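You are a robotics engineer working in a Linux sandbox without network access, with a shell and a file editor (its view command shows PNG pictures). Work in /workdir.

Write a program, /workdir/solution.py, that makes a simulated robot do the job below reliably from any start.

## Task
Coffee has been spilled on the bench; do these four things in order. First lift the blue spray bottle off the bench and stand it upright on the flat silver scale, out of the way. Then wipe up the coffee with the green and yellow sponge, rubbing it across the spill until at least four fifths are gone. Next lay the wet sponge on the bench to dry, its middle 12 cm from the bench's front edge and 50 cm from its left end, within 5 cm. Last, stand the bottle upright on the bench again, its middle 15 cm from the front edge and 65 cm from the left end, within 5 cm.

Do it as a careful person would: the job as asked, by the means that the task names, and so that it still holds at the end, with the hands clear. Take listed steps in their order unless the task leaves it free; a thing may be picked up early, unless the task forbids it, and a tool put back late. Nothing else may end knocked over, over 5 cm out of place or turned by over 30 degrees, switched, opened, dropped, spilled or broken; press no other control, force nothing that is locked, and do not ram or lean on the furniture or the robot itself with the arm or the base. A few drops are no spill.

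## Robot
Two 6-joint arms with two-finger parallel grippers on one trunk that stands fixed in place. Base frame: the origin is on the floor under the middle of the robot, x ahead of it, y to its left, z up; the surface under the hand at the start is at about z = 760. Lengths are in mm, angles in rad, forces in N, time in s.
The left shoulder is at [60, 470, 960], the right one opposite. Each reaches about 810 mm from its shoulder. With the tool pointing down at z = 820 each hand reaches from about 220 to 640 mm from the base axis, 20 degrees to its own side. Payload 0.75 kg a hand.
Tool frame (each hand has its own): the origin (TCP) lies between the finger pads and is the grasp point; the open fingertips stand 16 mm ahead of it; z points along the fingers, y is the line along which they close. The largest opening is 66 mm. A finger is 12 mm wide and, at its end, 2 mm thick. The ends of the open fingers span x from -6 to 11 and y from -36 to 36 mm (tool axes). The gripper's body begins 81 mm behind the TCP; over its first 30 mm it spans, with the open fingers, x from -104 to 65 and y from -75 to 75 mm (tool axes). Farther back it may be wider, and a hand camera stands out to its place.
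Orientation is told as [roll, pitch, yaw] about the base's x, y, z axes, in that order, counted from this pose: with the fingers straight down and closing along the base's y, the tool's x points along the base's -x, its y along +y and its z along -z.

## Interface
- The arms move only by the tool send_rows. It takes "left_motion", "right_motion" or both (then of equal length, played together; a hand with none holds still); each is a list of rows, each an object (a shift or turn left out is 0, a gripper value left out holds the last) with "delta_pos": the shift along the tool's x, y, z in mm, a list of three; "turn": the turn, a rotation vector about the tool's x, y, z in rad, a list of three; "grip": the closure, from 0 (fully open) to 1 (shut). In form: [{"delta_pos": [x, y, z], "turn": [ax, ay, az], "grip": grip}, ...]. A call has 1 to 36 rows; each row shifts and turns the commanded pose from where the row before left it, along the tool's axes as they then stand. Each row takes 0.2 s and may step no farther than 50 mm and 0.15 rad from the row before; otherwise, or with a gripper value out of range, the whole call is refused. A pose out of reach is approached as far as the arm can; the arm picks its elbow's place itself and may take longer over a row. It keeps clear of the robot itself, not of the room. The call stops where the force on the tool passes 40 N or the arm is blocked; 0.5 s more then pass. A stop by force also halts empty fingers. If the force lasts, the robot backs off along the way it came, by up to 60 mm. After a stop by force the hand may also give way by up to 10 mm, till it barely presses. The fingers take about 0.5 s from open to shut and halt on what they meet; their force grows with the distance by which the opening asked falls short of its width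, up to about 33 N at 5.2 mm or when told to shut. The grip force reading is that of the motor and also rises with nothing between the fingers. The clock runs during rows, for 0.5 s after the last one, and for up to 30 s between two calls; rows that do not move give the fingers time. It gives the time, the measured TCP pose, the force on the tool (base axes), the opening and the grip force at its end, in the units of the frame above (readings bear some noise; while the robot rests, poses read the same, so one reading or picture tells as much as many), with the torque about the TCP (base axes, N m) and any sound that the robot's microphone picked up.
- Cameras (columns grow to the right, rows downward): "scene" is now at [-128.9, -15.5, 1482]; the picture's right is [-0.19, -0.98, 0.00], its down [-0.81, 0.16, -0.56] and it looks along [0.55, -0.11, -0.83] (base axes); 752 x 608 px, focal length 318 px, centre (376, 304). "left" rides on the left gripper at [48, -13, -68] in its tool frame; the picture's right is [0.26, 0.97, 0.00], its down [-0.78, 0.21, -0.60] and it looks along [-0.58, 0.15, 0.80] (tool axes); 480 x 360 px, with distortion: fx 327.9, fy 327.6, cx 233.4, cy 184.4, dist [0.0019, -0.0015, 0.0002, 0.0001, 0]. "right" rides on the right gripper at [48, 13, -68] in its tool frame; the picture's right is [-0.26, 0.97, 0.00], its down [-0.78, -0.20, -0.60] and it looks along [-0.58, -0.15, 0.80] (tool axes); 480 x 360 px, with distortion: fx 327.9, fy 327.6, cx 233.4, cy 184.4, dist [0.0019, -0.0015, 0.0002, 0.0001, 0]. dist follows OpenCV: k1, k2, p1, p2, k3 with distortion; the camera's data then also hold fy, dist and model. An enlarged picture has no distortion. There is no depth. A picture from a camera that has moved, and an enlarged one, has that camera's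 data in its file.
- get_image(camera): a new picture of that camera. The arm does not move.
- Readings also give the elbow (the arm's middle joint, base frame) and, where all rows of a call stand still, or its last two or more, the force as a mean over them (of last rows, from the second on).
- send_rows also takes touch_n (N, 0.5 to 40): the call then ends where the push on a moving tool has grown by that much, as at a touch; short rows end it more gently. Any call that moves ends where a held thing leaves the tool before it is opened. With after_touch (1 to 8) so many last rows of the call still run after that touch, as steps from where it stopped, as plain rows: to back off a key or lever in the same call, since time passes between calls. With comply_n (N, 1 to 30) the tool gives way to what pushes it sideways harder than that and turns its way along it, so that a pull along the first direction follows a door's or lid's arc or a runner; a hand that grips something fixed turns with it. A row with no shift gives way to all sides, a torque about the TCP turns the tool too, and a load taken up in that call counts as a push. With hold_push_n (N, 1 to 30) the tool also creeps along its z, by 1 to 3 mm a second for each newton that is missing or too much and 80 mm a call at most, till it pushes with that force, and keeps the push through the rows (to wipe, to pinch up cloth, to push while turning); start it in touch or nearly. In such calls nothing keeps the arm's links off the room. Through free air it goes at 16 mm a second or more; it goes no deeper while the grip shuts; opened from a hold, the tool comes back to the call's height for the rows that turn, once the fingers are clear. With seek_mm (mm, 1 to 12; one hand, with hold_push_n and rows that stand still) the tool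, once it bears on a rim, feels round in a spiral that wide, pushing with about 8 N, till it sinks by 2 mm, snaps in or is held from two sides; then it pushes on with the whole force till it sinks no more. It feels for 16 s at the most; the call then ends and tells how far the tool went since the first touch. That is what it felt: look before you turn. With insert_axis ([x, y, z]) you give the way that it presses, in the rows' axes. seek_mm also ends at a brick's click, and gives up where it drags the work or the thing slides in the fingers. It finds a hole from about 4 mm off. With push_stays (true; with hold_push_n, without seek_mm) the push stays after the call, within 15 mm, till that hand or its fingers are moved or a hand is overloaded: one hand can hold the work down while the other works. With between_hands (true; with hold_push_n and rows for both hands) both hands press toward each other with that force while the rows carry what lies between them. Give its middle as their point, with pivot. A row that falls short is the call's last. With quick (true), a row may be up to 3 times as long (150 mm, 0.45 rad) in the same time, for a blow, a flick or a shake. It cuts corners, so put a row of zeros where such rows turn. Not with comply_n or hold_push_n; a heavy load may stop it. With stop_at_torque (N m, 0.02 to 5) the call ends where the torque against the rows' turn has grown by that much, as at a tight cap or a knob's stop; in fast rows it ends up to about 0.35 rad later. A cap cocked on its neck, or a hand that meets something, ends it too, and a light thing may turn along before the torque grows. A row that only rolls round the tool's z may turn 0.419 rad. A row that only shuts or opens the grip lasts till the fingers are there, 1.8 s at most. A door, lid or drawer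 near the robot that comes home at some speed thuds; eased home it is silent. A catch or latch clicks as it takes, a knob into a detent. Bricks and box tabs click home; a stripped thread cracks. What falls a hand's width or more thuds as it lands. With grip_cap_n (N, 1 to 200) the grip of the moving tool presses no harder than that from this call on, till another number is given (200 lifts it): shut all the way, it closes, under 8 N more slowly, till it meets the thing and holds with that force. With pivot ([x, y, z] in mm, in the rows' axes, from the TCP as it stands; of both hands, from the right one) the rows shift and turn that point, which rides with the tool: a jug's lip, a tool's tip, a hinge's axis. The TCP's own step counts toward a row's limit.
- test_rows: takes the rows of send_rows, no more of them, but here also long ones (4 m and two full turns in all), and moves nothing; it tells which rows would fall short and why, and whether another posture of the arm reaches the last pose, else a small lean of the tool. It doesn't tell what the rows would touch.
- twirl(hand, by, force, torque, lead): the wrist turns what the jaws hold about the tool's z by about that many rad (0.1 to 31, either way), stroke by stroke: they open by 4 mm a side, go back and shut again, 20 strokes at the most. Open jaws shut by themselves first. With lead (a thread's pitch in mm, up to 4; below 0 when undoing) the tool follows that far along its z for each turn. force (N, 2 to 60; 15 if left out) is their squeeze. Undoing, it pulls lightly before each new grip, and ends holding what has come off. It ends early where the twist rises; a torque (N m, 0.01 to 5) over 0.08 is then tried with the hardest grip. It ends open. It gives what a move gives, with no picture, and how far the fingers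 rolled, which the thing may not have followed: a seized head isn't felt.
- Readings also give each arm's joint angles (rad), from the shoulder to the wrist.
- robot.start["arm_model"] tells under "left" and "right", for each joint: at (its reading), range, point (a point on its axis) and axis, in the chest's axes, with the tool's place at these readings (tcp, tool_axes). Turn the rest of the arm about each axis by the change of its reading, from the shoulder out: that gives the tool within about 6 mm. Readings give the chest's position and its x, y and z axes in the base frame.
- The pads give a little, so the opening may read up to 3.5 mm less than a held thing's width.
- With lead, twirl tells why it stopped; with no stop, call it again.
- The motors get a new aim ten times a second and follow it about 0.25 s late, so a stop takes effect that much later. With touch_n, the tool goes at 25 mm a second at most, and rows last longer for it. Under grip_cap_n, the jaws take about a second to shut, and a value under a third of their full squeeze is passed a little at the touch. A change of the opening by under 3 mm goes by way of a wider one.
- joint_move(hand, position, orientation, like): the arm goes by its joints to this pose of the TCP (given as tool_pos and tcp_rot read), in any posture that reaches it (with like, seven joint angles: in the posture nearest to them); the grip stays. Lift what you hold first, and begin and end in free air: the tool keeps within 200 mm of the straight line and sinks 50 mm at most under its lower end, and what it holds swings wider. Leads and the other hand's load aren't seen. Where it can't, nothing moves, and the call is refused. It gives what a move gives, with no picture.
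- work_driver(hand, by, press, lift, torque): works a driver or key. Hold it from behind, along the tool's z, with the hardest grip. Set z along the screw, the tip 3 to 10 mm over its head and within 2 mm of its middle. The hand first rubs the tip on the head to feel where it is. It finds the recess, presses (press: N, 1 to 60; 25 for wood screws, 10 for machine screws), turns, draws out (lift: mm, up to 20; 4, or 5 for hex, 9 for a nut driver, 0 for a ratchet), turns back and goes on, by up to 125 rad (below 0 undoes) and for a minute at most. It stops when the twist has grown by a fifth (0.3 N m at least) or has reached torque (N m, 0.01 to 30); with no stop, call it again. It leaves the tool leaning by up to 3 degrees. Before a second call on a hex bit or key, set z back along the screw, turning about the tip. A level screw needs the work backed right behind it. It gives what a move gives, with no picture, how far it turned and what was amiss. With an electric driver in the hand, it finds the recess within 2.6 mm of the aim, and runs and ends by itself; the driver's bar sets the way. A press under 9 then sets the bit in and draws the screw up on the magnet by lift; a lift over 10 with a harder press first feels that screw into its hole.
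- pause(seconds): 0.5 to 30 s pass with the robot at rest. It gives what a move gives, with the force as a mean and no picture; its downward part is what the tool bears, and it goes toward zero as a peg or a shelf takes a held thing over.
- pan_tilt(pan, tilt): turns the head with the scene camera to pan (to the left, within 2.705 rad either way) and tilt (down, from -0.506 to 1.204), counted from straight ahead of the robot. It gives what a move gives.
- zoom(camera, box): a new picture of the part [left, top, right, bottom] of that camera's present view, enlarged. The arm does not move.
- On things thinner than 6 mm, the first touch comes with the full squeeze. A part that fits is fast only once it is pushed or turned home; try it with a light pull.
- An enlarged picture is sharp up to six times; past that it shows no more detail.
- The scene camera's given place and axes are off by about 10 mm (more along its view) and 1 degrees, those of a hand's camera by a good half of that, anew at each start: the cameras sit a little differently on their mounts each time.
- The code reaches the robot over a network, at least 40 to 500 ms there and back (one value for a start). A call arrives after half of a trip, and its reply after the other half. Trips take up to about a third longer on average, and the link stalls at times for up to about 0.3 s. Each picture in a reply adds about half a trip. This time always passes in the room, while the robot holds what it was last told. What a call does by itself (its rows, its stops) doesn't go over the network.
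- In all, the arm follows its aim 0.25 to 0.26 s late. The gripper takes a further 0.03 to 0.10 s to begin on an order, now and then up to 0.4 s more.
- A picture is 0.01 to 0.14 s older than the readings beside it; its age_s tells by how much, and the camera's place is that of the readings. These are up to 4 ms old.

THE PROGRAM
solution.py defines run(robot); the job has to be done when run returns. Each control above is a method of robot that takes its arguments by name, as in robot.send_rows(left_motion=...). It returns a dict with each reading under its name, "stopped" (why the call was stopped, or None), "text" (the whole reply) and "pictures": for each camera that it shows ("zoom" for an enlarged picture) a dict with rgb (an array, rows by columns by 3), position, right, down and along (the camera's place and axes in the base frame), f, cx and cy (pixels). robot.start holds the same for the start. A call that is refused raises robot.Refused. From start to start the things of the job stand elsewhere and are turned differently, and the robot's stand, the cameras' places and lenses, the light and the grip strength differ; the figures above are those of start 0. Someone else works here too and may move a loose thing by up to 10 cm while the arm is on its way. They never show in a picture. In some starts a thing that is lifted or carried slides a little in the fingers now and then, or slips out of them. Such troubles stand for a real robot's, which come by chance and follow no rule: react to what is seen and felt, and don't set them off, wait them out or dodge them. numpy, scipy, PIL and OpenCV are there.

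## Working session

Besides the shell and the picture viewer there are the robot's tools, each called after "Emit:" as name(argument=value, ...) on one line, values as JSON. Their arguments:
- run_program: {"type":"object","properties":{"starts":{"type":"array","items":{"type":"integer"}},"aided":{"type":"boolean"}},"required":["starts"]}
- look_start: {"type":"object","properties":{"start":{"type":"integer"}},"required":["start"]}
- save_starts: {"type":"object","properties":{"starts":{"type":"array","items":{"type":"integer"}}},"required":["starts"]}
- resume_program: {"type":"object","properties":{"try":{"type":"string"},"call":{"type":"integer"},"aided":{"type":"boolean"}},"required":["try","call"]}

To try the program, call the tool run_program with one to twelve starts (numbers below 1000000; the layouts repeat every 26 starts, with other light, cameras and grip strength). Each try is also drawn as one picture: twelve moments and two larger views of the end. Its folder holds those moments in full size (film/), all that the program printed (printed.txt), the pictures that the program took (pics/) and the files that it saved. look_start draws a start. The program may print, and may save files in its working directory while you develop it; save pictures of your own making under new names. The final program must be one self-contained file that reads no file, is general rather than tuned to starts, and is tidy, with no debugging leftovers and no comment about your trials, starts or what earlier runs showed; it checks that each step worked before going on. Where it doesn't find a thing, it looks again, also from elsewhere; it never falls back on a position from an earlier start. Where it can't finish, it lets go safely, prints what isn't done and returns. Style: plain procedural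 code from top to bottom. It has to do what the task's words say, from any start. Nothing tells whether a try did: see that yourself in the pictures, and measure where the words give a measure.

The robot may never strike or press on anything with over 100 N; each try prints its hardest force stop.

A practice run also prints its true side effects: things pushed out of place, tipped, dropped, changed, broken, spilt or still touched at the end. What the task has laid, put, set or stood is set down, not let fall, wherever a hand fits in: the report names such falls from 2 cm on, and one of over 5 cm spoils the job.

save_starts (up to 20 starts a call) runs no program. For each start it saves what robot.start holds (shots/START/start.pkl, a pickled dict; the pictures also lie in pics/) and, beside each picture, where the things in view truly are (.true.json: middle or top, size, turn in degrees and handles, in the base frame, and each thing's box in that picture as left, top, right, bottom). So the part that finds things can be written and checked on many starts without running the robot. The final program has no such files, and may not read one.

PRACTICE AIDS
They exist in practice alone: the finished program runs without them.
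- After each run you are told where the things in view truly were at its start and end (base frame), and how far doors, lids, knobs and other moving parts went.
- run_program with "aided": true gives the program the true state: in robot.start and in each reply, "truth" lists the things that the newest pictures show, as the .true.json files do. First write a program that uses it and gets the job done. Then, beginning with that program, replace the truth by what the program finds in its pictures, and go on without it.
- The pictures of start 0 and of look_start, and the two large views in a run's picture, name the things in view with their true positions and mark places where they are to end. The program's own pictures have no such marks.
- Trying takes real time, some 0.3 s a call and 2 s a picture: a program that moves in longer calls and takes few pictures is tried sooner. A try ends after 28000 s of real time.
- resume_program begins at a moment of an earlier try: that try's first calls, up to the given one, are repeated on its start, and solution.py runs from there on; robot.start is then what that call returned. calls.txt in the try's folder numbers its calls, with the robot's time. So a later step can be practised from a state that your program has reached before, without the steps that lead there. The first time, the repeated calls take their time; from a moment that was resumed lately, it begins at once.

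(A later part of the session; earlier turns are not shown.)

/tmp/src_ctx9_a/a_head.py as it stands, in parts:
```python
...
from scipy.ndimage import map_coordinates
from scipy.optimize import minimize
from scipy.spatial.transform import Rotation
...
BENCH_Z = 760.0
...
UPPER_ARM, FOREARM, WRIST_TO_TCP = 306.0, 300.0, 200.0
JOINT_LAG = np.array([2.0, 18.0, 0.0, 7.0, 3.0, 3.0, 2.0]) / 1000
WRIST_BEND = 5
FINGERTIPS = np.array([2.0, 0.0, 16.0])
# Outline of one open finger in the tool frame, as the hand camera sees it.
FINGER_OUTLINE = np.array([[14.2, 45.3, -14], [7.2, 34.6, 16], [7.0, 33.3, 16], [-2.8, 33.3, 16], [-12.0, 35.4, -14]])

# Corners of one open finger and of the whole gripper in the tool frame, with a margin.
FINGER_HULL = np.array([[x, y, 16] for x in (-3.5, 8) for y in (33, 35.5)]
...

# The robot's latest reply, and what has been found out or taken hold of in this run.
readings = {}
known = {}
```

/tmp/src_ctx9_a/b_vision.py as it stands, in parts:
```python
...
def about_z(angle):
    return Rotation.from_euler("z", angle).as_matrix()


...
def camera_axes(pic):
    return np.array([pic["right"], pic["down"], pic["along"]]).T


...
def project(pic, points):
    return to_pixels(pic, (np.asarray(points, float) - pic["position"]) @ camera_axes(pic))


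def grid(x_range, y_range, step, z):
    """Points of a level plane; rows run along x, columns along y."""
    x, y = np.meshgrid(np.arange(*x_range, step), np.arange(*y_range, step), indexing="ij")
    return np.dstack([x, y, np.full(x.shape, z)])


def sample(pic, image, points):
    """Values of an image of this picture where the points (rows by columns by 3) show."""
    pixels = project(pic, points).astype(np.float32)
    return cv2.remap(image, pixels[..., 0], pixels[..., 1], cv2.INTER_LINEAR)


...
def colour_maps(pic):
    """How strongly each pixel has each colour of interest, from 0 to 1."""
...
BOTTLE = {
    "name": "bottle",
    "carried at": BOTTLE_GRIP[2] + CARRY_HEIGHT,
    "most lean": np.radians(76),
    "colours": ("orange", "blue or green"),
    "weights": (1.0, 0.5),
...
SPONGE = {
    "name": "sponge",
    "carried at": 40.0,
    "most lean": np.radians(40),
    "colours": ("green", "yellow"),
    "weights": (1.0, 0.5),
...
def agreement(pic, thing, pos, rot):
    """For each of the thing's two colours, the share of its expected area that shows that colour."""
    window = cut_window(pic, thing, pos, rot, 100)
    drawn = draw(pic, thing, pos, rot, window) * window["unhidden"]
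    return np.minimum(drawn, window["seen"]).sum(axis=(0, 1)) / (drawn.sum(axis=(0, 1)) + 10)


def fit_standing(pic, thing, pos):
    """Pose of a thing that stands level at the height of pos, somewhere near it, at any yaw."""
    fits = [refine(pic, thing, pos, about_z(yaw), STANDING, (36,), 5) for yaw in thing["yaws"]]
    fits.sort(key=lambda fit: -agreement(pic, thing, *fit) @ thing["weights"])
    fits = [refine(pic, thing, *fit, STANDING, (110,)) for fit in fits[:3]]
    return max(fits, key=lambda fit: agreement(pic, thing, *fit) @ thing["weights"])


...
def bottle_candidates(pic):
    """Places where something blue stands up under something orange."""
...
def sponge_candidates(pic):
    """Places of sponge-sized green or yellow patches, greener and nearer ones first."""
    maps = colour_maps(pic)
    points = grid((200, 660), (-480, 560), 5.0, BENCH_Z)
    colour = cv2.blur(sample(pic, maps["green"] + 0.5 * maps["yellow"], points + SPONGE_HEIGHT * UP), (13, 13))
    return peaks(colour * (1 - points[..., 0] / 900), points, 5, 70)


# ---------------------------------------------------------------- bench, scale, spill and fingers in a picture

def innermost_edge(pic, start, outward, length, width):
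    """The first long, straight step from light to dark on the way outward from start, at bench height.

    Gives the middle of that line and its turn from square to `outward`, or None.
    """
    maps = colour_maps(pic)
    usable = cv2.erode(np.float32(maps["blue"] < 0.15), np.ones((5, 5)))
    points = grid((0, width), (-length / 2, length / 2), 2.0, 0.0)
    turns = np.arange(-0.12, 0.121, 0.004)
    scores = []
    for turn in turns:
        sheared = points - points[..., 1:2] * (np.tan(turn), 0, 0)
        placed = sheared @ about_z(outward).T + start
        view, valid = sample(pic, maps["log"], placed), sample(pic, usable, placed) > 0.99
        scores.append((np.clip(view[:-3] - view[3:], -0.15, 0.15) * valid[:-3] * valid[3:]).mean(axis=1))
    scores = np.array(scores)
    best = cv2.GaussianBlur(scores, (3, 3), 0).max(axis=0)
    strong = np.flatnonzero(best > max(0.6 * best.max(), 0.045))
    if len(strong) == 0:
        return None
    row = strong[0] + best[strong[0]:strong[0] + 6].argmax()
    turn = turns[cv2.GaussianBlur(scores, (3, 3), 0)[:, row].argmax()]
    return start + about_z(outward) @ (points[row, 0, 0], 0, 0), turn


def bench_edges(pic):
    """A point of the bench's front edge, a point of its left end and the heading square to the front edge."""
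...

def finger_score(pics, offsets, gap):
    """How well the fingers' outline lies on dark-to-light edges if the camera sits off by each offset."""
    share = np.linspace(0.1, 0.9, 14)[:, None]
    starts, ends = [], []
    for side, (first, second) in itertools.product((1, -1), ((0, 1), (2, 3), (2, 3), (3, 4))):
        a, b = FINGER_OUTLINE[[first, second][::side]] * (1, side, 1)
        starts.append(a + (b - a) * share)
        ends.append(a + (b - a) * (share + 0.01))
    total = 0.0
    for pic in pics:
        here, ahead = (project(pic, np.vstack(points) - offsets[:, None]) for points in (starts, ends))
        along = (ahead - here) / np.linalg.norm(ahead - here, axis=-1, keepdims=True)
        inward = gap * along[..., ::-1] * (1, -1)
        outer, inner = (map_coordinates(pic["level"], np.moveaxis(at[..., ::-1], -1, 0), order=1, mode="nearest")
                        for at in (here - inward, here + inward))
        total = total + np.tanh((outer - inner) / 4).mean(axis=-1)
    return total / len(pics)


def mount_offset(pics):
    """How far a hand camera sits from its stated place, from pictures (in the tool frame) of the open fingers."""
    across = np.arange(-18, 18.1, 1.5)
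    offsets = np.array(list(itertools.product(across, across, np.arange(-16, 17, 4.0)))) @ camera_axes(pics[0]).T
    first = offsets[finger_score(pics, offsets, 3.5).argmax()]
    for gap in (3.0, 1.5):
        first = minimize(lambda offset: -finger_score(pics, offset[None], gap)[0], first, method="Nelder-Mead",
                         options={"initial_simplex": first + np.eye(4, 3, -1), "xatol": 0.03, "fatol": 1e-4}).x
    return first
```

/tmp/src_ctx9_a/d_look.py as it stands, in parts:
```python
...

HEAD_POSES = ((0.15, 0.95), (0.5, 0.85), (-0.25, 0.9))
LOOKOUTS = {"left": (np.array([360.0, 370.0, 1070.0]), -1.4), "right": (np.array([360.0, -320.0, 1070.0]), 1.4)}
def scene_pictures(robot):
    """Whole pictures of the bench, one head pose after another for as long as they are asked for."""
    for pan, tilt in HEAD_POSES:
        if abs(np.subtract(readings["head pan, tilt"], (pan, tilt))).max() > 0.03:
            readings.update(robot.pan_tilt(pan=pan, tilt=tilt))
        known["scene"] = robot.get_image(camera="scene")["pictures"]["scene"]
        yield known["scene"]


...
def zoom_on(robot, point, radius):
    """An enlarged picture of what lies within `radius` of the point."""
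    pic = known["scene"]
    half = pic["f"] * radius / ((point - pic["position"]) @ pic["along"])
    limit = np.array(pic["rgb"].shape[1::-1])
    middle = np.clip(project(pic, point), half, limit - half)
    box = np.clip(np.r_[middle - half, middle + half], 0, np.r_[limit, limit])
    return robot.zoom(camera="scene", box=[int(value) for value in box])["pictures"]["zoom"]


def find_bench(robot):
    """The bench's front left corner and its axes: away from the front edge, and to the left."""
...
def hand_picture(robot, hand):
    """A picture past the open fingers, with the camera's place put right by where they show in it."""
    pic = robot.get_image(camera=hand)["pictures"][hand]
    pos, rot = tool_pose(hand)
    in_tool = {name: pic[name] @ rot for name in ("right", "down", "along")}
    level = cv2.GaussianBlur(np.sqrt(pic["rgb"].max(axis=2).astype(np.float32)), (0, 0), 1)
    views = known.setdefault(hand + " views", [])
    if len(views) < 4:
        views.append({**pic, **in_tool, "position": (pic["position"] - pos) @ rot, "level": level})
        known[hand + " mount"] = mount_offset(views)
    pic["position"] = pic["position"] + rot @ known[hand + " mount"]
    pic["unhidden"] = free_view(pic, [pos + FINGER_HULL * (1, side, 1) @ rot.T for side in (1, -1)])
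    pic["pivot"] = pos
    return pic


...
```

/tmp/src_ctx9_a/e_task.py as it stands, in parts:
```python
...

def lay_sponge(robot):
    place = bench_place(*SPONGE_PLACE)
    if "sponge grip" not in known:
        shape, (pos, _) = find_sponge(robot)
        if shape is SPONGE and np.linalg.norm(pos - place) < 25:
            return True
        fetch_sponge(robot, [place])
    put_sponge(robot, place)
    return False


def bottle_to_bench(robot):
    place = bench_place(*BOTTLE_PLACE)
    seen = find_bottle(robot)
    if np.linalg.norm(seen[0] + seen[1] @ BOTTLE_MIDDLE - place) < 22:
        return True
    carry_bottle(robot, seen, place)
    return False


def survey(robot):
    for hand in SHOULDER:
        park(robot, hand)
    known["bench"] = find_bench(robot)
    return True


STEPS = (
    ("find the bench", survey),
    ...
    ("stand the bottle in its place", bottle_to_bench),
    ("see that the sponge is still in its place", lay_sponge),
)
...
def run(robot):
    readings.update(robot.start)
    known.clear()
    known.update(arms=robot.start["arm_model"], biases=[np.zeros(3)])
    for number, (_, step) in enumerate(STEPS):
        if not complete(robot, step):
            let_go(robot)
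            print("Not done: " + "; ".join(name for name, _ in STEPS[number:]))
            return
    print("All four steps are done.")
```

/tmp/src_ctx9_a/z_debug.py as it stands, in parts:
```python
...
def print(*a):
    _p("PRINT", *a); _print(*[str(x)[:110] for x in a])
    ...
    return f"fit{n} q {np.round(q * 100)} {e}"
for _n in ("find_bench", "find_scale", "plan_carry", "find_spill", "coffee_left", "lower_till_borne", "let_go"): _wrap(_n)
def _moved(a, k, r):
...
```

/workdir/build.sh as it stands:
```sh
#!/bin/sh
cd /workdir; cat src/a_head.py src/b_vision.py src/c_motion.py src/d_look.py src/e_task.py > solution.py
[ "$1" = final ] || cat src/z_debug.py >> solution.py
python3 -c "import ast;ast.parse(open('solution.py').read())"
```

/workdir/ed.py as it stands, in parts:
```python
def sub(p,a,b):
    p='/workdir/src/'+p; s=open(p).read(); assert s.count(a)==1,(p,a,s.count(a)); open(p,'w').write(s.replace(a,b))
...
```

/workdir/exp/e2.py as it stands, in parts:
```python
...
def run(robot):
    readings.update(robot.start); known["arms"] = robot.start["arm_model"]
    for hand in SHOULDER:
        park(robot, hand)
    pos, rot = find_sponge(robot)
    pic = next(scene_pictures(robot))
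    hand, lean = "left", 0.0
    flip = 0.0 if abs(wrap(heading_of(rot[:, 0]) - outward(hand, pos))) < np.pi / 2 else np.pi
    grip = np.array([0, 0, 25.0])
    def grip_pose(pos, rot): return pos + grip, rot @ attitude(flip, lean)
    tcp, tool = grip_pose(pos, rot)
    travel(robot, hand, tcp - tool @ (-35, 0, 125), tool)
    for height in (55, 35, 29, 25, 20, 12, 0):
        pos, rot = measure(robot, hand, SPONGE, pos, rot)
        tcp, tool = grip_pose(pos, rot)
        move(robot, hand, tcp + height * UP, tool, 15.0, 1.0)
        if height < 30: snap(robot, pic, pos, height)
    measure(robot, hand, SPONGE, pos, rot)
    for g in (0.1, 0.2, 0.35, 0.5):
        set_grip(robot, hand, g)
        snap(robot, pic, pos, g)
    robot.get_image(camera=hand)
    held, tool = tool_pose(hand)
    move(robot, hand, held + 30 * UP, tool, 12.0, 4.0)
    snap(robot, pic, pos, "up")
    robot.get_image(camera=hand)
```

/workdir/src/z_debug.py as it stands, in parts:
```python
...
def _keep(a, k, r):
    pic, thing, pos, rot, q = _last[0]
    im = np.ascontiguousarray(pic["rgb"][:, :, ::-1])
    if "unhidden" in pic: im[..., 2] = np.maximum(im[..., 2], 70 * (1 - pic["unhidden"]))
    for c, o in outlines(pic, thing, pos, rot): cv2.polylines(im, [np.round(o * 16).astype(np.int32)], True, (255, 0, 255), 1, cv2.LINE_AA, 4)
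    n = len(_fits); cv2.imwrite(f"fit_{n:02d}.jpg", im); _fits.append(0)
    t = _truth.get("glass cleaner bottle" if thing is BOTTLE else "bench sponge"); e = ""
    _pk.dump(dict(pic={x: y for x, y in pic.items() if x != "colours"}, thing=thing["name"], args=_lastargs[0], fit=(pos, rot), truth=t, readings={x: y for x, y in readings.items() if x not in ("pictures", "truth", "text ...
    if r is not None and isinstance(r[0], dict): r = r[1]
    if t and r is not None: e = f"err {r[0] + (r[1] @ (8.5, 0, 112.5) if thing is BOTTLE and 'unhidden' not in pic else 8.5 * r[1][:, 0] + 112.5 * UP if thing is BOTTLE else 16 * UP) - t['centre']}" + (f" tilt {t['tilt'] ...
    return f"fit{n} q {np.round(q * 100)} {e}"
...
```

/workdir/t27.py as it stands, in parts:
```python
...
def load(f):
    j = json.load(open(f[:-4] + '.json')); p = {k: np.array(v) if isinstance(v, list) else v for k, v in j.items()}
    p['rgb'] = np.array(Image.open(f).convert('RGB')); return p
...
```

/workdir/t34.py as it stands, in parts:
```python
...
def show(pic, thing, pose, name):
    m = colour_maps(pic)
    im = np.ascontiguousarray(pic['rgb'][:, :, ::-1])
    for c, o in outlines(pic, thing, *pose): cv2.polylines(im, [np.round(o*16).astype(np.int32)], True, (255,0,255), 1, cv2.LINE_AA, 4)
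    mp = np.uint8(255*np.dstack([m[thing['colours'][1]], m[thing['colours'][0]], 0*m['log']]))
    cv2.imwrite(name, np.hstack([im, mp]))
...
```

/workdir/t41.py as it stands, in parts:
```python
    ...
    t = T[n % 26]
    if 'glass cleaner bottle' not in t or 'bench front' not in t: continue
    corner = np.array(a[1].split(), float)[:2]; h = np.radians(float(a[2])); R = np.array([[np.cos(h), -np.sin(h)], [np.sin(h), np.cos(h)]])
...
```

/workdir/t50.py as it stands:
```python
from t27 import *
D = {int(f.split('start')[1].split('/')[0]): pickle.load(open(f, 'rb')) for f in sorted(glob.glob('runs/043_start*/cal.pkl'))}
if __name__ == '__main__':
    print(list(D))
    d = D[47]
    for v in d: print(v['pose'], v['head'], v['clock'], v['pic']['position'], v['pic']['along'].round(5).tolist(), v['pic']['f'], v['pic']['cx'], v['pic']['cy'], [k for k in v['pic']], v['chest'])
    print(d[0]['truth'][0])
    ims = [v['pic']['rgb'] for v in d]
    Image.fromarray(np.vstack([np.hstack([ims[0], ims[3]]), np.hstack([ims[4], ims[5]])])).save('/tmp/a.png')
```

View /tmp/a.png

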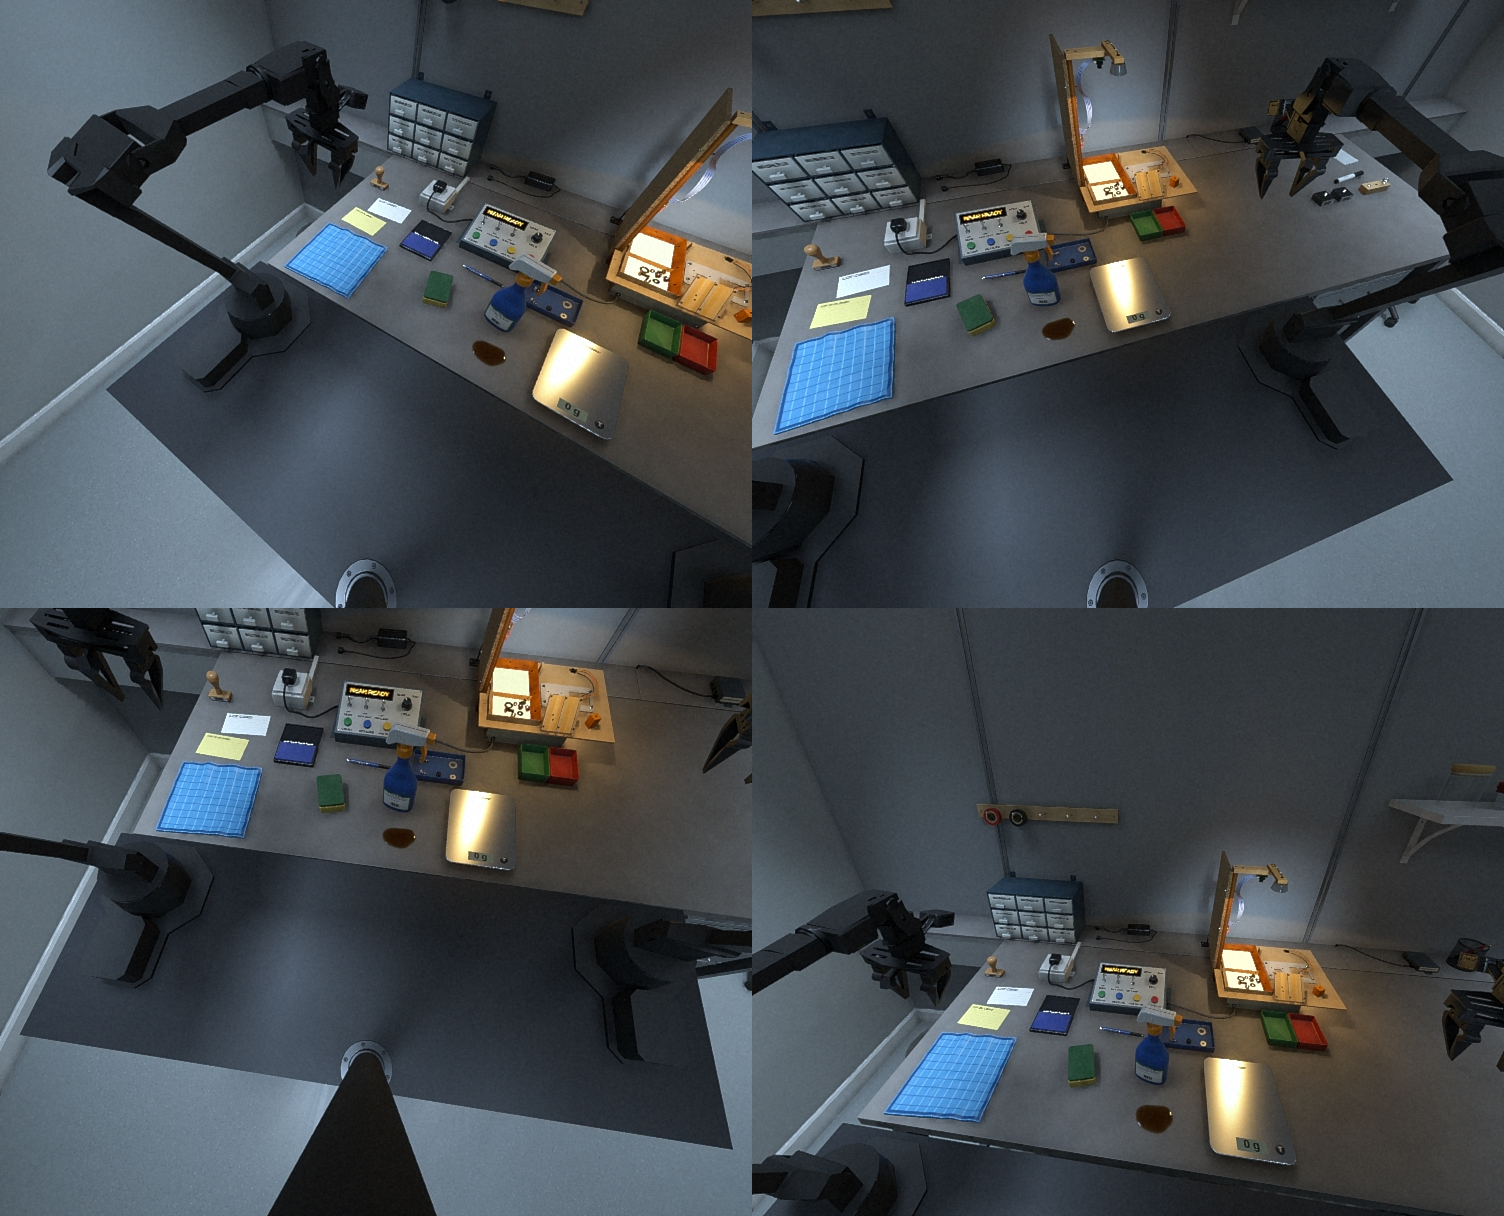

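```bash
cd /workdir; cat > t51.py <<'EOF'
from t50 import *
from scipy.optimize import least_squares
import time
def remounted(pic, mount):
    axes = camera_axes(pic)
    right, down, along = (axes @ Rotation.from_rotvec(mount[3:]).as_matrix()).T
    return {**pic, "position": pic["position"] + axes @ mount[:3], "right": right, "down": down, "along": along}
def on_bench(pic, pixels, z=BENCH_Z):
    rays = np.c_[(pixels - (pic["cx"], pic["cy"])) / pic["f"], np.ones(len(pixels))] @ camera_axes(pic).T
    return pic["position"] + rays * (z - pic["position"][2]) / rays[:, 2:]
def tracks(pics, xr=(230, 680), step=2.0, win=17):
    points = grid(xr, (-500, 800), step, BENCH_Z)
    views = []
    for pic in pics:
        v = sample(pic, colour_maps(pic)["log"], points)
        views.append(np.uint8(np.clip(128 + 150 * (v - cv2.GaussianBlur(v, (0, 0), 8)), 0, 255)))
    corners = cv2.goodFeaturesToTrack(views[0], 300, 0.02, 6)
    out = []
    place = lambda c: points[0, 0] + step * np.c_[c[:, 0, ::-1], np.zeros(len(c))]
    for pic, view in zip(pics[1:], views[1:]):
        there = cv2.calcOpticalFlowPyrLK(views[0], view, corners, None, winSize=(win, win), maxLevel=3)[0]
        back = cv2.calcOpticalFlowPyrLK(view, views[0], there, None, winSize=(win, win), maxLevel=3)[0]
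        ok = np.linalg.norm(back - corners, axis=2)[:, 0] < 0.5
        out.append((project(pics[0], place(corners[ok])), project(pic, place(there[ok]))))
    return out, views
def solve(pics, tr, soft=0.3):
    def misfit(m):
        first = remounted(pics[0], m)
        return np.concatenate([(project(remounted(pic, m), on_bench(first, a)) - b).ravel() for pic, (a, b) in zip(pics[1:], tr)] + [0.1 * m / np.repeat([12, 0.02], 3)])
    m = np.zeros(6)
    for s in (2.0, soft):
        r = least_squares(misfit, m, loss="cauchy", f_scale=s, x_scale=np.repeat([12, 0.02], 3)); m = r.x
    return m, r.fun
def errors(d, m):
    pic = remounted(d[6]['pic'], m); T = {t['name']: t for v in d for t in v['truth']}
    off = np.array(T['bench front']['top'][:2]) - (410, -450)
    front, end, heading = bench_edges(pic); axes = about_z(heading); corner = front + axes[:, 1] * ((end - front) @ axes[:, 1])
    b = T['glass cleaner bottle']; pos, rot = fit_standing(pic, BOTTLE, np.r_[b['centre'][:2], BENCH_Z] + 0.)
    pos, rot = min([(pos, rot)] + [fit_standing(pic, BOTTLE, c) for c in bottle_candidates(pic)[:1]], key=lambda f: -agreement(pic, BOTTLE, *f).sum())
    bias = (pos + 8.5 * rot[:, 0])[:2] - b['centre'][:2]
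    s = T['bench sponge']; sp = min(sponge_candidates(pic), key=lambda c: np.linalg.norm(c[:2] - s['centre'][:2])); sb = fit_standing(pic, SPONGE, sp)[0][:2] - s['centre'][:2]
    goal = (corner + axes @ (150, -650, 0))[:2]
    return goal - bias - (np.array([370, -100]) + off), corner[:2] - off - (220, 550), bias, sb, np.degrees(heading)
if __name__ == '__main__':
    for n, d in D.items():
        for v in d: colour_maps(v['pic'])
        print(n, 'raw      ', *[np.round(e) for e in errors(d, np.zeros(6))])
        for sel in ((6, 0, 3, 4, 5), (6, 0, 1, 2, 3), (6, 1, 3)):
            pics = [d[i]['pic'] for i in sel]; t0 = time.time()
            tr, views = tracks(pics); m, r = solve(pics, tr); t0 = time.time() - t0
            print('   ', sel, m[:3], np.degrees(m[3:]).round(2).tolist(), [len(a) for a, b in tr], f'{np.median(abs(r)):.2f} {t0:.1f}s', *[np.round(e) for e in errors(d, m)])
EOF
python3 t51.py
```

```text
46 raw       [-13.  44.] [33. 52.] [43.  7.] [40. 19.] -0.0
    (6, 0, 3, 4, 5) [ 5.3  7.7 23.5] [-1.44, 0.4, -0.18] [199, 208, 203, 177] 0.14 0.1s [ 5. -4.] [ 6. -4.] [ 1. -0.] [ 3. -0.] 0.0
    (6, 0, 1, 2, 3) [ 5.3  7.3 23.9] [-1.48, 0.4, -0.16] [199, 157, 168, 208] 0.15 0.1s [ 4. -4.] [ 6. -4.] [ 2. -0.] [ 3. -0.] 0.0
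    (6, 1, 3) [ 5.9  6.8 23.4] [-1.48, 0.37, -0.16] [157, 208] 0.14 0.0s [ 4. -3.] [ 6. -4.] [ 2. -1.] [ 4. -0.] 0.0
47 raw       [-12.  44.] [22. 66.] [34. 22.] [30. 35.] 0.0
    (6, 0, 3, 4, 5) [ 5.8 12.3 26.3] [-0.78, 1.09, -0.08] [167, 189, 191, 149] 0.17 0.1s [ 4. -4.] [ 4. -2.] [0. 2.] [2. 2.] 0.0
    (6, 0, 1, 2, 3) [ 5.5 11.  26.8] [-0.87, 1.1, -0.09] [167, 132, 138, 189] 0.20 0.1s [ 3. -6.] [ 4. -4.] [1. 2.] [2. 2.] 0.0
    (6, 1, 3) [ 5.7 11.5 26.9] [-0.84, 1.04, -0.11] [132, 189] 0.19 0.0s [ 4. -5.] [ 4. -2.] [0. 3.] [2. 2.] 0.0
49 raw       [ 13. -20.] [-22.  -8.] [-33.  12.] [-28.   5.] 0.0
    (6, 0, 3, 4, 5) [  8.7 -18.3  -8.5] [0.42, 0.47, 0.01] [169, 155, 185, 170] 0.20 0.1s [ 4. -3.] [ 6. -4.] [ 2. -1.] [ 4. -0.] 0.0
    (6, 0, 1, 2, 3) [  8.9 -18.5  -8.2] [0.4, 0.45, 0.02] [169, 155, 145, 155] 0.25 0.1s [ 2. -2.] [ 6. -4.] [ 4. -2.] [4. 0.] 0.0
    (6, 1, 3) [  9.9 -18.9  -8.8] [0.42, 0.4, 0.02] [155, 155] 0.24 0.0s [ 2. -1.] [ 4. -4.] [ 4. -2.] [5. 0.] 0.0
52 raw       [ 10. -17.] [ -4. -18.] [-27.  -4.] [-14.  -8.] -1.0
    (6, 0, 3, 4, 5) [ 2.8 -4.1 -5.2] [0.87, -0.38, -1.13] [242, 247, 258, 247] 0.13 0.1s [ 5. -4.] [ 4. -6.] [-1. -2.] [ 2. -1.] 0.0
    (6, 0, 1, 2, 3) [ 2.8 -4.2 -4.9] [0.86, -0.38, -1.12] [242, 213, 206, 247] 0.17 0.1s [ 5. -5.] [ 4. -6.] [-1. -1.] [ 2. -1.] 0.0
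    (6, 1, 3) [ 3.9 -4.6 -5.2] [0.87, -0.47, -1.13] [213, 247] 0.16 0.0s [ 4. -3.] [ 4. -4.] [ 0. -1.] [ 3. -1.] 0.0
54 raw       [-1. -1.] [-28.  16.] [-9. 21.] [-14.  22.] 2.0
    (6, 0, 3, 4, 5) [ 7.7  2.1 15.1] [0.65, 0.88, 1.17] [255, 204, 239, 225] 0.14 0.1s [ 3. -4.] [ 1. -6.] [ 1. -1.] [3. 1.] 0.0
    (6, 0, 1, 2, 3) [ 7.6  1.5 15.2] [0.61, 0.88, 1.17] [255, 208, 141, 204] 0.17 0.1s [ 3. -4.] [ 1. -6.] [ 1. -1.] [3. 1.] 0.0
    (6, 1, 3) [ 8.   1.6 15.2] [0.62, 0.84, 1.17] [208, 204] 0.16 0.0s [ 5. -3.] [ 6. -4.] [ 1. -1.] [3. 2.] 0.0
55 raw       [-1.  7.] [26.  6.] [14. -4.] [18.  1.] -1.0
    (6, 0, 3, 4, 5) [6.9 7.7 5.4] [-0.3, -0.7, -0.96] [231, 246, 259, 225] 0.16 0.1s [ 4. -3.] [ 2. -4.] [-2. -1.] [0. 0.] 0.0
    (6, 0, 1, 2, 3) [7.  7.  5.7] [-0.35, -0.72, -0.97] [231, 156, 186, 246] 0.19 0.1s [ 3. -5.] [ 2. -6.] [-1. -1.] [0. 0.] 0.0
    (6, 1, 3) [7.2 7.2 5.6] [-0.32, -0.76, -0.99] [156, 246] 0.18 0.0s [ 4. -4.] [ 2. -4.] [-2. -0.] [0. 1.] 0.0
56 raw       [-5.  9.] [ 8. 14.] [15.  6.] [11. 12.] 0.0
    (6, 0, 3, 4, 5) [ 2.2  8.2 11.5] [0.0, 0.13, 0.18] [212, 201, 214, 215] 0.14 0.1s [ 3. -3.] [ 4. -2.] [1. 1.] [2. 2.] 0.0
    (6, 0, 1, 2, 3) [ 2.5  7.7 12. ] [-0.05, 0.09, 0.16] [212, 189, 150, 201] 0.16 0.1s [ 4. -4.] [ 4. -2.] [0. 2.] [2. 2.] 0.0
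    (6, 1, 3) [ 3.1  7.7 11.9] [-0.02, 0.01, 0.13] [189, 201] 0.13 0.0s [ 3. -4.] [ 2. -2.] [1. 2.] [2. 3.] 0.0
57 raw       [-2.  4.] [-5. 16.] [ 5. 13.] [-0. 18.] 1.0
    (6, 0, 3, 4, 5) [ 6.1 10.8 13.5] [0.72, 0.49, 0.45] [178, 177, 177, 166] 0.17 0.1s [ 3. -5.] [ 4. -4.] [1. 1.] [4. 2.] 0.0
    (6, 0, 1, 2, 3) [ 6.1 10.4 14.1] [0.67, 0.5, 0.48] [178, 147, 155, 177] 0.20 0.1s [ 3. -5.] [ 4. -4.] [1. 1.] [4. 1.] 0.0
    (6, 1, 3) [ 6.7 10.1 13.7] [0.68, 0.46, 0.49] [147, 177] 0.19 0.0s [ 5. -4.] [ 6. -4.] [1. 0.] [4. 2.] 0.0
58 raw       [ 5. -5.] [ 4. -8.] [-1. -3.] [ 2. -4.] 0.0
    (6, 0, 3, 4, 5) [-7.2 -3.2 -3. ] [-0.06, 0.21, 0.05] [187, 208, 204, 182] 0.15 0.1s [ 4. -5.] [ 6. -4.] [2. 1.] [4. 1.] 0.0
    (6, 0, 1, 2, 3) [-6.6 -3.5 -2.5] [-0.1, 0.14, 0.03] [187, 159, 157, 208] 0.17 0.1s [ 4. -5.] [ 6. -4.] [2. 1.] [4. 1.] 0.0
    (6, 1, 3) [-6.3 -2.8 -2.5] [-0.05, 0.07, 0.01] [159, 208] 0.14 0.0s [ 5. -4.] [ 6. -2.] [1. 2.] [4. 2.] 0.0
59 raw       [-5.  3.] [-24.  -2.] [-1. -1.] [-10.   3.] 2.0
    (6, 0, 3, 4, 5) [ 1.1 -4.9 21.5] [0.33, 0.36, 1.47] [178, 180, 184, 172] 0.16 0.1s [ 3. -2.] [ 4. -6.] [ 1. -4.] [ 3. -2.] 0.0
    (6, 0, 1, 2, 3) [ 1.4 -5.5 22. ] [0.27, 0.32, 1.46] [178, 157, 144, 180] 0.18 0.1s [ 4. -3.] [ 4. -6.] [ 0. -3.] [ 3. -2.] 0.0
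    (6, 1, 3) [ 2.3 -5.9 21.6] [0.29, 0.25, 1.45] [157, 180] 0.17 0.0s [ 5. -1.] [ 6. -4.] [ 1. -3.] [ 4. -2.] 0.0
60 raw       [-1.  4.] [12.  2.] [ 2. -5.] [5. 1.] -1.0
    (6, 0, 3, 4, 5) [ 4.8 -3.6  7.6] [-0.34, -0.49, -0.67] [156, 167, 163, 149] 0.17 0.1s [ 2. -3.] [ 4. -2.] [2. 1.] [2. 2.] 0.0
    (6, 0, 1, 2, 3) [ 5.2 -3.8  7.7] [-0.36, -0.52, -0.67] [156, 128, 142, 167] 0.21 0.1s [ 2. -3.] [ 4. -2.] [2. 1.] [2. 2.] 0.0
    (6, 1, 3) [ 6.1 -4.1  7. ] [-0.35, -0.56, -0.67] [128, 167] 0.21 0.0s [ 1. -2.] [ 4. -2.] [3. 0.] [3. 2.] 0.0
63 raw       [-5. 27.] [20. 32.] [25.  5.] [25. 16.] 0.0
    (6, 0, 3, 4, 5) [-3.2  2.5  9.7] [-1.16, 0.62, -0.12] [172, 183, 198, 149] 0.12 0.1s [ 3. -3.] [ 2. -4.] [-1. -1.] [-1.  1.] 0.0
    (6, 0, 1, 2, 3) [-3.1  1.9 10. ] [-1.21, 0.61, -0.12] [172, 130, 121, 183] 0.14 0.1s [ 4. -3.] [ 2. -4.] [-2. -1.] [-1.  1.] 0.0
    (6, 1, 3) [-3.   2.4 10.2] [-1.17, 0.55, -0.14] [130, 183] 0.12 0.0s [ 4. -2.] [ 2. -2.] [-2.  0.] [-1.  2.] 0.0
```

```bash
cd /workdir; python3 - <<'EOF'
import json, glob
fs = sorted(glob.glob('runs/031_start47/pics/*.json'))[:14]
for f in fs:
    if 'true' in f: continue
    j = json.load(open(f)); print(f[-16:], j['position'], j['right'], j['along'], j['f'], j['cx'], j['cy'])
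EOF
cat ed.py
```

```text
cs/000_left.json [271.3, 141.7, 1087.9] [-0.2537, 0.9672, 0.0131] [0.5704, 0.1606, -0.8055] 327.9 233.4 184.4
s/000_right.json [224.8, -89.6, 1136.8] [0.2548, 0.9669, -0.0129] [0.5716, -0.1614, -0.8045] 327.9 233.4 184.4
s/000_scene.json [-116.5, -24.3, 1501.2] [-0.2593, -0.9658, 0.0] [0.7038, -0.189, -0.6849] 319.0 376.0 304.0
s/007_scene.json [-126.5, 12.2, 1484.0] [0.1489, -0.9888, 0.0] [0.5748, 0.0866, -0.8137] 319.0 376.0 304.0
s/008_scene.json [-126.5, 12.2, 1484.0] [0.149, -0.9888, 0.0] [0.5748, 0.0866, -0.8137] 319.0 376.0 304.0
s/009_scene.json [-126.5, 12.2, 1484.0] [0.149, -0.9888, 0.0] [0.5748, 0.0866, -0.8137] 319.0 376.0 304.0
cs/010_zoom.json [-126.5, 12.2, 1484.0] [0.149, -0.9888, 0.0] [0.5748, 0.0866, -0.8137] 1458.1 268.6 484.6
cs/013_left.json [355.7, 230.6, 1067.9] [0.811, 0.5799, -0.0774] [0.4256, -0.6755, -0.602] 327.9 233.4 184.4
cs/017_left.json [408.0, 201.0, 921.3] [0.963, -0.0589, -0.2633] [0.0014, -0.9748, 0.2231] 327.9 233.4 184.4
cs/022_zoom.json [-126.6, 12.2, 1484.0] [0.149, -0.9888, 0.0] [0.5748, 0.0866, -0.8137] 1310.3 252.8 443.7
cs/027_zoom.json [-126.4, 12.2, 1484.0] [0.149, -0.9888, 0.0] [0.5748, 0.0866, -0.8137] 1275.8 276.0 512.0
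s/041_scene.json [-126.5, 12.2, 1484.0] [0.149, -0.9888, 0.0] [0.5748, 0.0866, -0.8137] 319.0 376.0 304.0
s/042_scene.json [-126.5, 12.2, 1484.0] [0.149, -0.9888, 0.0] [0.5748, 0.0866, -0.8137] 319.0 376.0 304.0
cs/043_zoom.json [-126.5, 12.2, 1484.0] [0.149, -0.9888, 0.0] [0.5748, 0.0866, -0.8137] 1447.2 253.5 481.0
def sub(p,a,b):
    p='/workdir/src/'+p; s=open(p).read(); assert s.count(a)==1,(p,a,s.count(a)); open(p,'w').write(s.replace(a,b))
def cut(p,a,b,new):
    p='/workdir/src/'+p; s=open(p).read(); i=s.index(a); j=s.index(b,i) if b else len(s); open(p,'w').write(s[:i]+new+s[j:])
```

```bash
cd /workdir; python3 - <<'EOF'
from ed import *
sub('a_head.py', 'from scipy.optimize import minimize', 'from scipy.optimize import least_squares, minimize')
sub('a_head.py', 'JOINT_LAG = np.array([2.0, 18.0, 0.0, 7.0, 3.0, 3.0, 2.0]) / 1000\n',
    'JOINT_LAG = np.array([2.0, 18.0, 0.0, 7.0, 3.0, 3.0, 2.0]) / 1000  # how far friction holds each joint back\n')
sub('a_head.py', 'WRIST_BEND = 5\n', 'WRIST_BEND = 5  # the number of that joint\n')
sub('a_head.py', '''[-12.0, 35.4, -14]])

# Corners''', '''[-12.0, 35.4, -14]])
# Corners''')
sub('a_head.py', '''

# The robot's latest reply''', '''
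# How far off the scene camera may sit on its mount: shifts along its axes and turns about them.
MOUNT_PLAY = np.repeat([12.0, 0.02], 3)

# The robot's latest reply''')
sub('b_vision.py', '''def grid(x_range''', '''def on_bench(pic, pixels):
    """The points at bench height that show at these pixels."""
    rays = np.c_[(pixels - (pic["cx"], pic["cy"])) / pic["f"], np.ones(len(pixels))] @ camera_axes(pic).T
    return pic["position"] + rays * (BENCH_Z - pic["position"][2]) / rays[:, 2:]


def remounted(pic, mount):
    """The picture with its camera shifted by mount[:3] and turned by mount[3:], both in the camera's axes."""
    axes = camera_axes(pic)
    right, down, along = (axes @ Rotation.from_rotvec(mount[3:]).as_matrix()).T
    return {**pic, "position": pic["position"] + axes @ mount[:3], "right": right, "down": down, "along": along}


def grid(x_range''')
sub('b_vision.py', "return start + about_z(outward) @ (points[row, 0, 0], 0, 0), turn",
    "return start + about_z(outward) @ (points[[row, row + 3], 0, 0].mean(), 0, 0), turn")
sub('b_vision.py', '''# ---------------------------------------------------------------- bench, scale, spill and fingers in a picture
''', '''# ---------------------------------------------------------------- bench, scale and spill in a picture
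''')
sub('b_vision.py', '''def finger_score(''', '''# ---------------------------------------------------------------- how the cameras sit on their mounts

def bench_matches(first, second):
    """For each of two pictures, the pixels at which the same details of the bench top show."""
    points = grid((230, 680), (-500, 800), 2.0, BENCH_Z)
    levels = [sample(pic, colour_maps(pic)["log"], points) for pic in (first, second)]
    views = [np.uint8(np.clip(128 + 150 * (level - cv2.GaussianBlur(level, (0, 0), 8)), 0, 255)) for level in levels]
    here = cv2.goodFeaturesToTrack(views[0], 300, 0.02, 6)
    if here is None:
        return np.empty((2, 0, 2))
    there = cv2.calcOpticalFlowPyrLK(views[0], views[1], here, None, winSize=(17, 17), maxLevel=3)[0]
    back = cv2.calcOpticalFlowPyrLK(views[1], views[0], there, None, winSize=(17, 17), maxLevel=3)[0]
    sure = np.linalg.norm(back - here, axis=2) < 0.5
    return [project(pic, points[0, 0] + 2.0 * np.c_[cells[sure][:, ::-1], np.zeros(sure.sum())])
            for pic, cells in ((first, here), (second, there))]


def head_mount(pics):
    """How far the scene camera sits from its stated pose, from pictures at several poses of the head.

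    Only with the true pose do the details of the bench top come to lie at the same places in all of them.
    """
    matches = [(pic, *bench_matches(pics[0], pic)) for pic in pics[1:]]

    def misfit(mount):
        first = remounted(pics[0], mount)
        misses = [project(remounted(pic, mount), on_bench(first, here)) - there for pic, here, there in matches]
        return np.r_[np.concatenate(misses).ravel(), 0.1 * mount / MOUNT_PLAY]

    mount = np.zeros(6)
    for tolerance in (2.0, 0.3):
        mount = least_squares(misfit, mount, loss="cauchy", f_scale=tolerance, x_scale=MOUNT_PLAY).x
    return mount if (abs(misfit(mount)) < 0.5).sum() > 200 else np.zeros(6)


def finger_score(''')
sub('b_vision.py', 'def mount_offset(pics):', 'def hand_mount(pics):')
sub('d_look.py', 'mount_offset(views)', 'hand_mount(views)')
sub('d_look.py', 'HEAD_POSES = ((0.15, 0.95), (0.5, 0.85), (-0.25, 0.9))', 'HEAD_POSES = ((0.15, 0.95), (0.6, 0.95), (-0.3, 0.95), (0.15, 0.5))')
sub('d_look.py', 'known["scene"] = robot.get_image(camera="scene")["pictures"]["scene"]',
    'known["scene"] = remounted(robot.get_image(camera="scene")["pictures"]["scene"], known["head mount"])')
sub('d_look.py', '''    return robot.zoom(camera="scene", box=[int(value) for value in box])["pictures"]["zoom"]''',
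    '''    close = robot.zoom(camera="scene", box=[int(value) for value in box])["pictures"]["zoom"]
    return remounted(close, known["head mount"])''')
sub('e_task.py', '''    known["bench"] = find_bench(robot)
''', '''    known["head mount"] = np.zeros(6)
    known["head mount"] = head_mount(list(scene_pictures(robot)))
    known["bench"] = find_bench(robot)
''')
sub('e_task.py', '''def lay_sponge(robot):''', '''def lay_sponge(robot, within=25.0):''')
sub('e_task.py', '''np.linalg.norm(pos - place) < 25:''', '''np.linalg.norm(pos - place) < within:''')
sub('e_task.py', '''def bottle_to_bench(robot):''', '''def bottle_to_bench(robot, within=25.0):''')
sub('e_task.py', '''BOTTLE_MIDDLE - place) < 22:''', '''BOTTLE_MIDDLE - place) < within:''')
sub('e_task.py', '''STEPS = (''', '''def check_places(robot):
    return lay_sponge(robot, 38.0) and bottle_to_bench(robot, 38.0)


STEPS = (''')
sub('e_task.py', '''("see that the sponge is still in its place", lay_sponge)''', '''("see that both are still in their places", check_places)''')
sub('e_task.py', '''    known.update(arms=robot.start["arm_model"], biases=[np.zeros(3)])''',
 '''    known["arms"] = robot.start["arm_model"]
    known["biases"] = [np.zeros(3)]  # for each grip, the thing's place in the arm's readings less that in the scene''')
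sub('z_debug.py', '("find_bench", ', '("head_mount", "find_bench", ')
EOF
cat > t52.py <<'EOF'
from t50 import *
import importlib
from t51 import errors
import t51
for n, d in D.items():
    for sel in ((6, 0, 3, 5),):
        pics = [d[i]['pic'] for i in sel]
        m = head_mount(pics)
        print(n, m[:3], np.degrees(m[3:]).round(2).tolist(), [len(bench_matches(pics[0], p)[0]) for p in pics[1:]], *[np.round(e) for e in errors(d, m)])
blank = [{**p, 'rgb': 0 * p['rgb']} for p in pics]
for p in blank: p.pop('colours', None)
print(head_mount(blank))
rng = np.random.default_rng(0)
noise = [{**p, 'rgb': np.uint8(rng.integers(0, 255, p['rgb'].shape))} for p in pics]
for p in noise: p.pop('colours', None)
print(head_mount(noise))
EOF
python3 t52.py; ./build.sh; awk 'length > 120' src/[a-e]*.py
```

```text
46 [ 5.7  7.3 23.8] [-1.47, 0.39, -0.16] [199, 208, 177] [ 1. -0.] [ 3. -1.] [ 2. -1.] [ 3. -0.] 0.0
47 [ 5.7 11.4 26.8] [-0.85, 1.1, -0.08] [167, 189, 149] [ 0. -3.] [ 1. -1.] [1. 2.] [2. 1.] 0.0
49 [  9.1 -18.3  -8.5] [0.42, 0.45, 0.02] [169, 155, 170] [1. 0.] [ 3. -1.] [ 2. -1.] [ 4. -0.] 0.0
52 [ 3.  -4.4 -5. ] [0.85, -0.38, -1.12] [242, 247, 247] [ 2. -2.] [ 1. -3.] [-1. -1.] [ 2. -2.] 0.0
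54 [ 8.   1.7 15.4] [0.62, 0.88, 1.18] [255, 204, 225] [ 0. -2.] [ 1. -3.] [ 1. -1.] [3. 1.] 0.0
55 [7.1 7.6 5.6] [-0.31, -0.71, -0.95] [231, 246, 225] [ 0. -2.] [-1. -3.] [-1. -1.] [ 0. -0.] 0.0
56 [ 2.6  7.5 12. ] [-0.05, 0.12, 0.18] [212, 201, 215] [ 0. -0.] [1. 1.] [1. 1.] [2. 2.] 0.0
57 [ 6.4 10.3 13.9] [0.67, 0.49, 0.47] [178, 177, 166] [-0. -1.] [ 1. -1.] [1. 0.] [4. 1.] 0.0
58 [-6.8 -3.5 -2.7] [-0.09, 0.19, 0.06] [187, 208, 182] [ 1. -2.] [ 3. -1.] [2. 1.] [4. 1.] 0.0
59 [ 1.4 -5.2 21.8] [0.3, 0.35, 1.48] [178, 180, 172] [0. 1.] [ 1. -3.] [ 1. -4.] [ 3. -2.] 0.0
60 [ 5.1 -3.7  7.6] [-0.35, -0.49, -0.66] [156, 167, 149] [-1.  0.] [1. 1.] [2. 1.] [2. 1.] 0.0
63 [-2.9  1.9 10.1] [-1.21, 0.61, -0.11] [172, 183, 149] [ 1. -0.] [-1. -1.] [-2. -1.] [-1.  1.] 0.0
[-0.1  0.  -0.1  0.  -0.  -0. ]
[0. 0. 0. 0. 0. 0.]
```

```bash
cd /workdir; python3 - <<'EOF'
from ed import *
sub('e_task.py', '''    known["head mount"] = np.zeros(6)
    known["head mount"] = head_mount(list(scene_pictures(robot)))
''', '''    known["head mount"] += head_mount(list(scene_pictures(robot)))
''')
sub('e_task.py', '''    known["arms"] = robot.start["arm_model"]
''', '''    known["arms"] = robot.start["arm_model"]
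    known["head mount"] = np.zeros(6)
''')
EOF
./build.sh; cat lg.sh
```

```text
#!/bin/sh
sed 's/RuntimeError//; s/ \+/ /g; s/\[ /[/g; s/\. / /g; s/\.\]/]/g; s/ \]/]/g; s/stopped in row/row/; s/the force on the tool passed its limit/FORCE/; s/ z \[0 0\]//; s/-0\b\([^.]\)/0\1/g; s/; the commanded pose.*//; s/(the readings are.*//' /workdir/runs/$1/log.txt | grep -v "find_bench" | cut -c1-175
```

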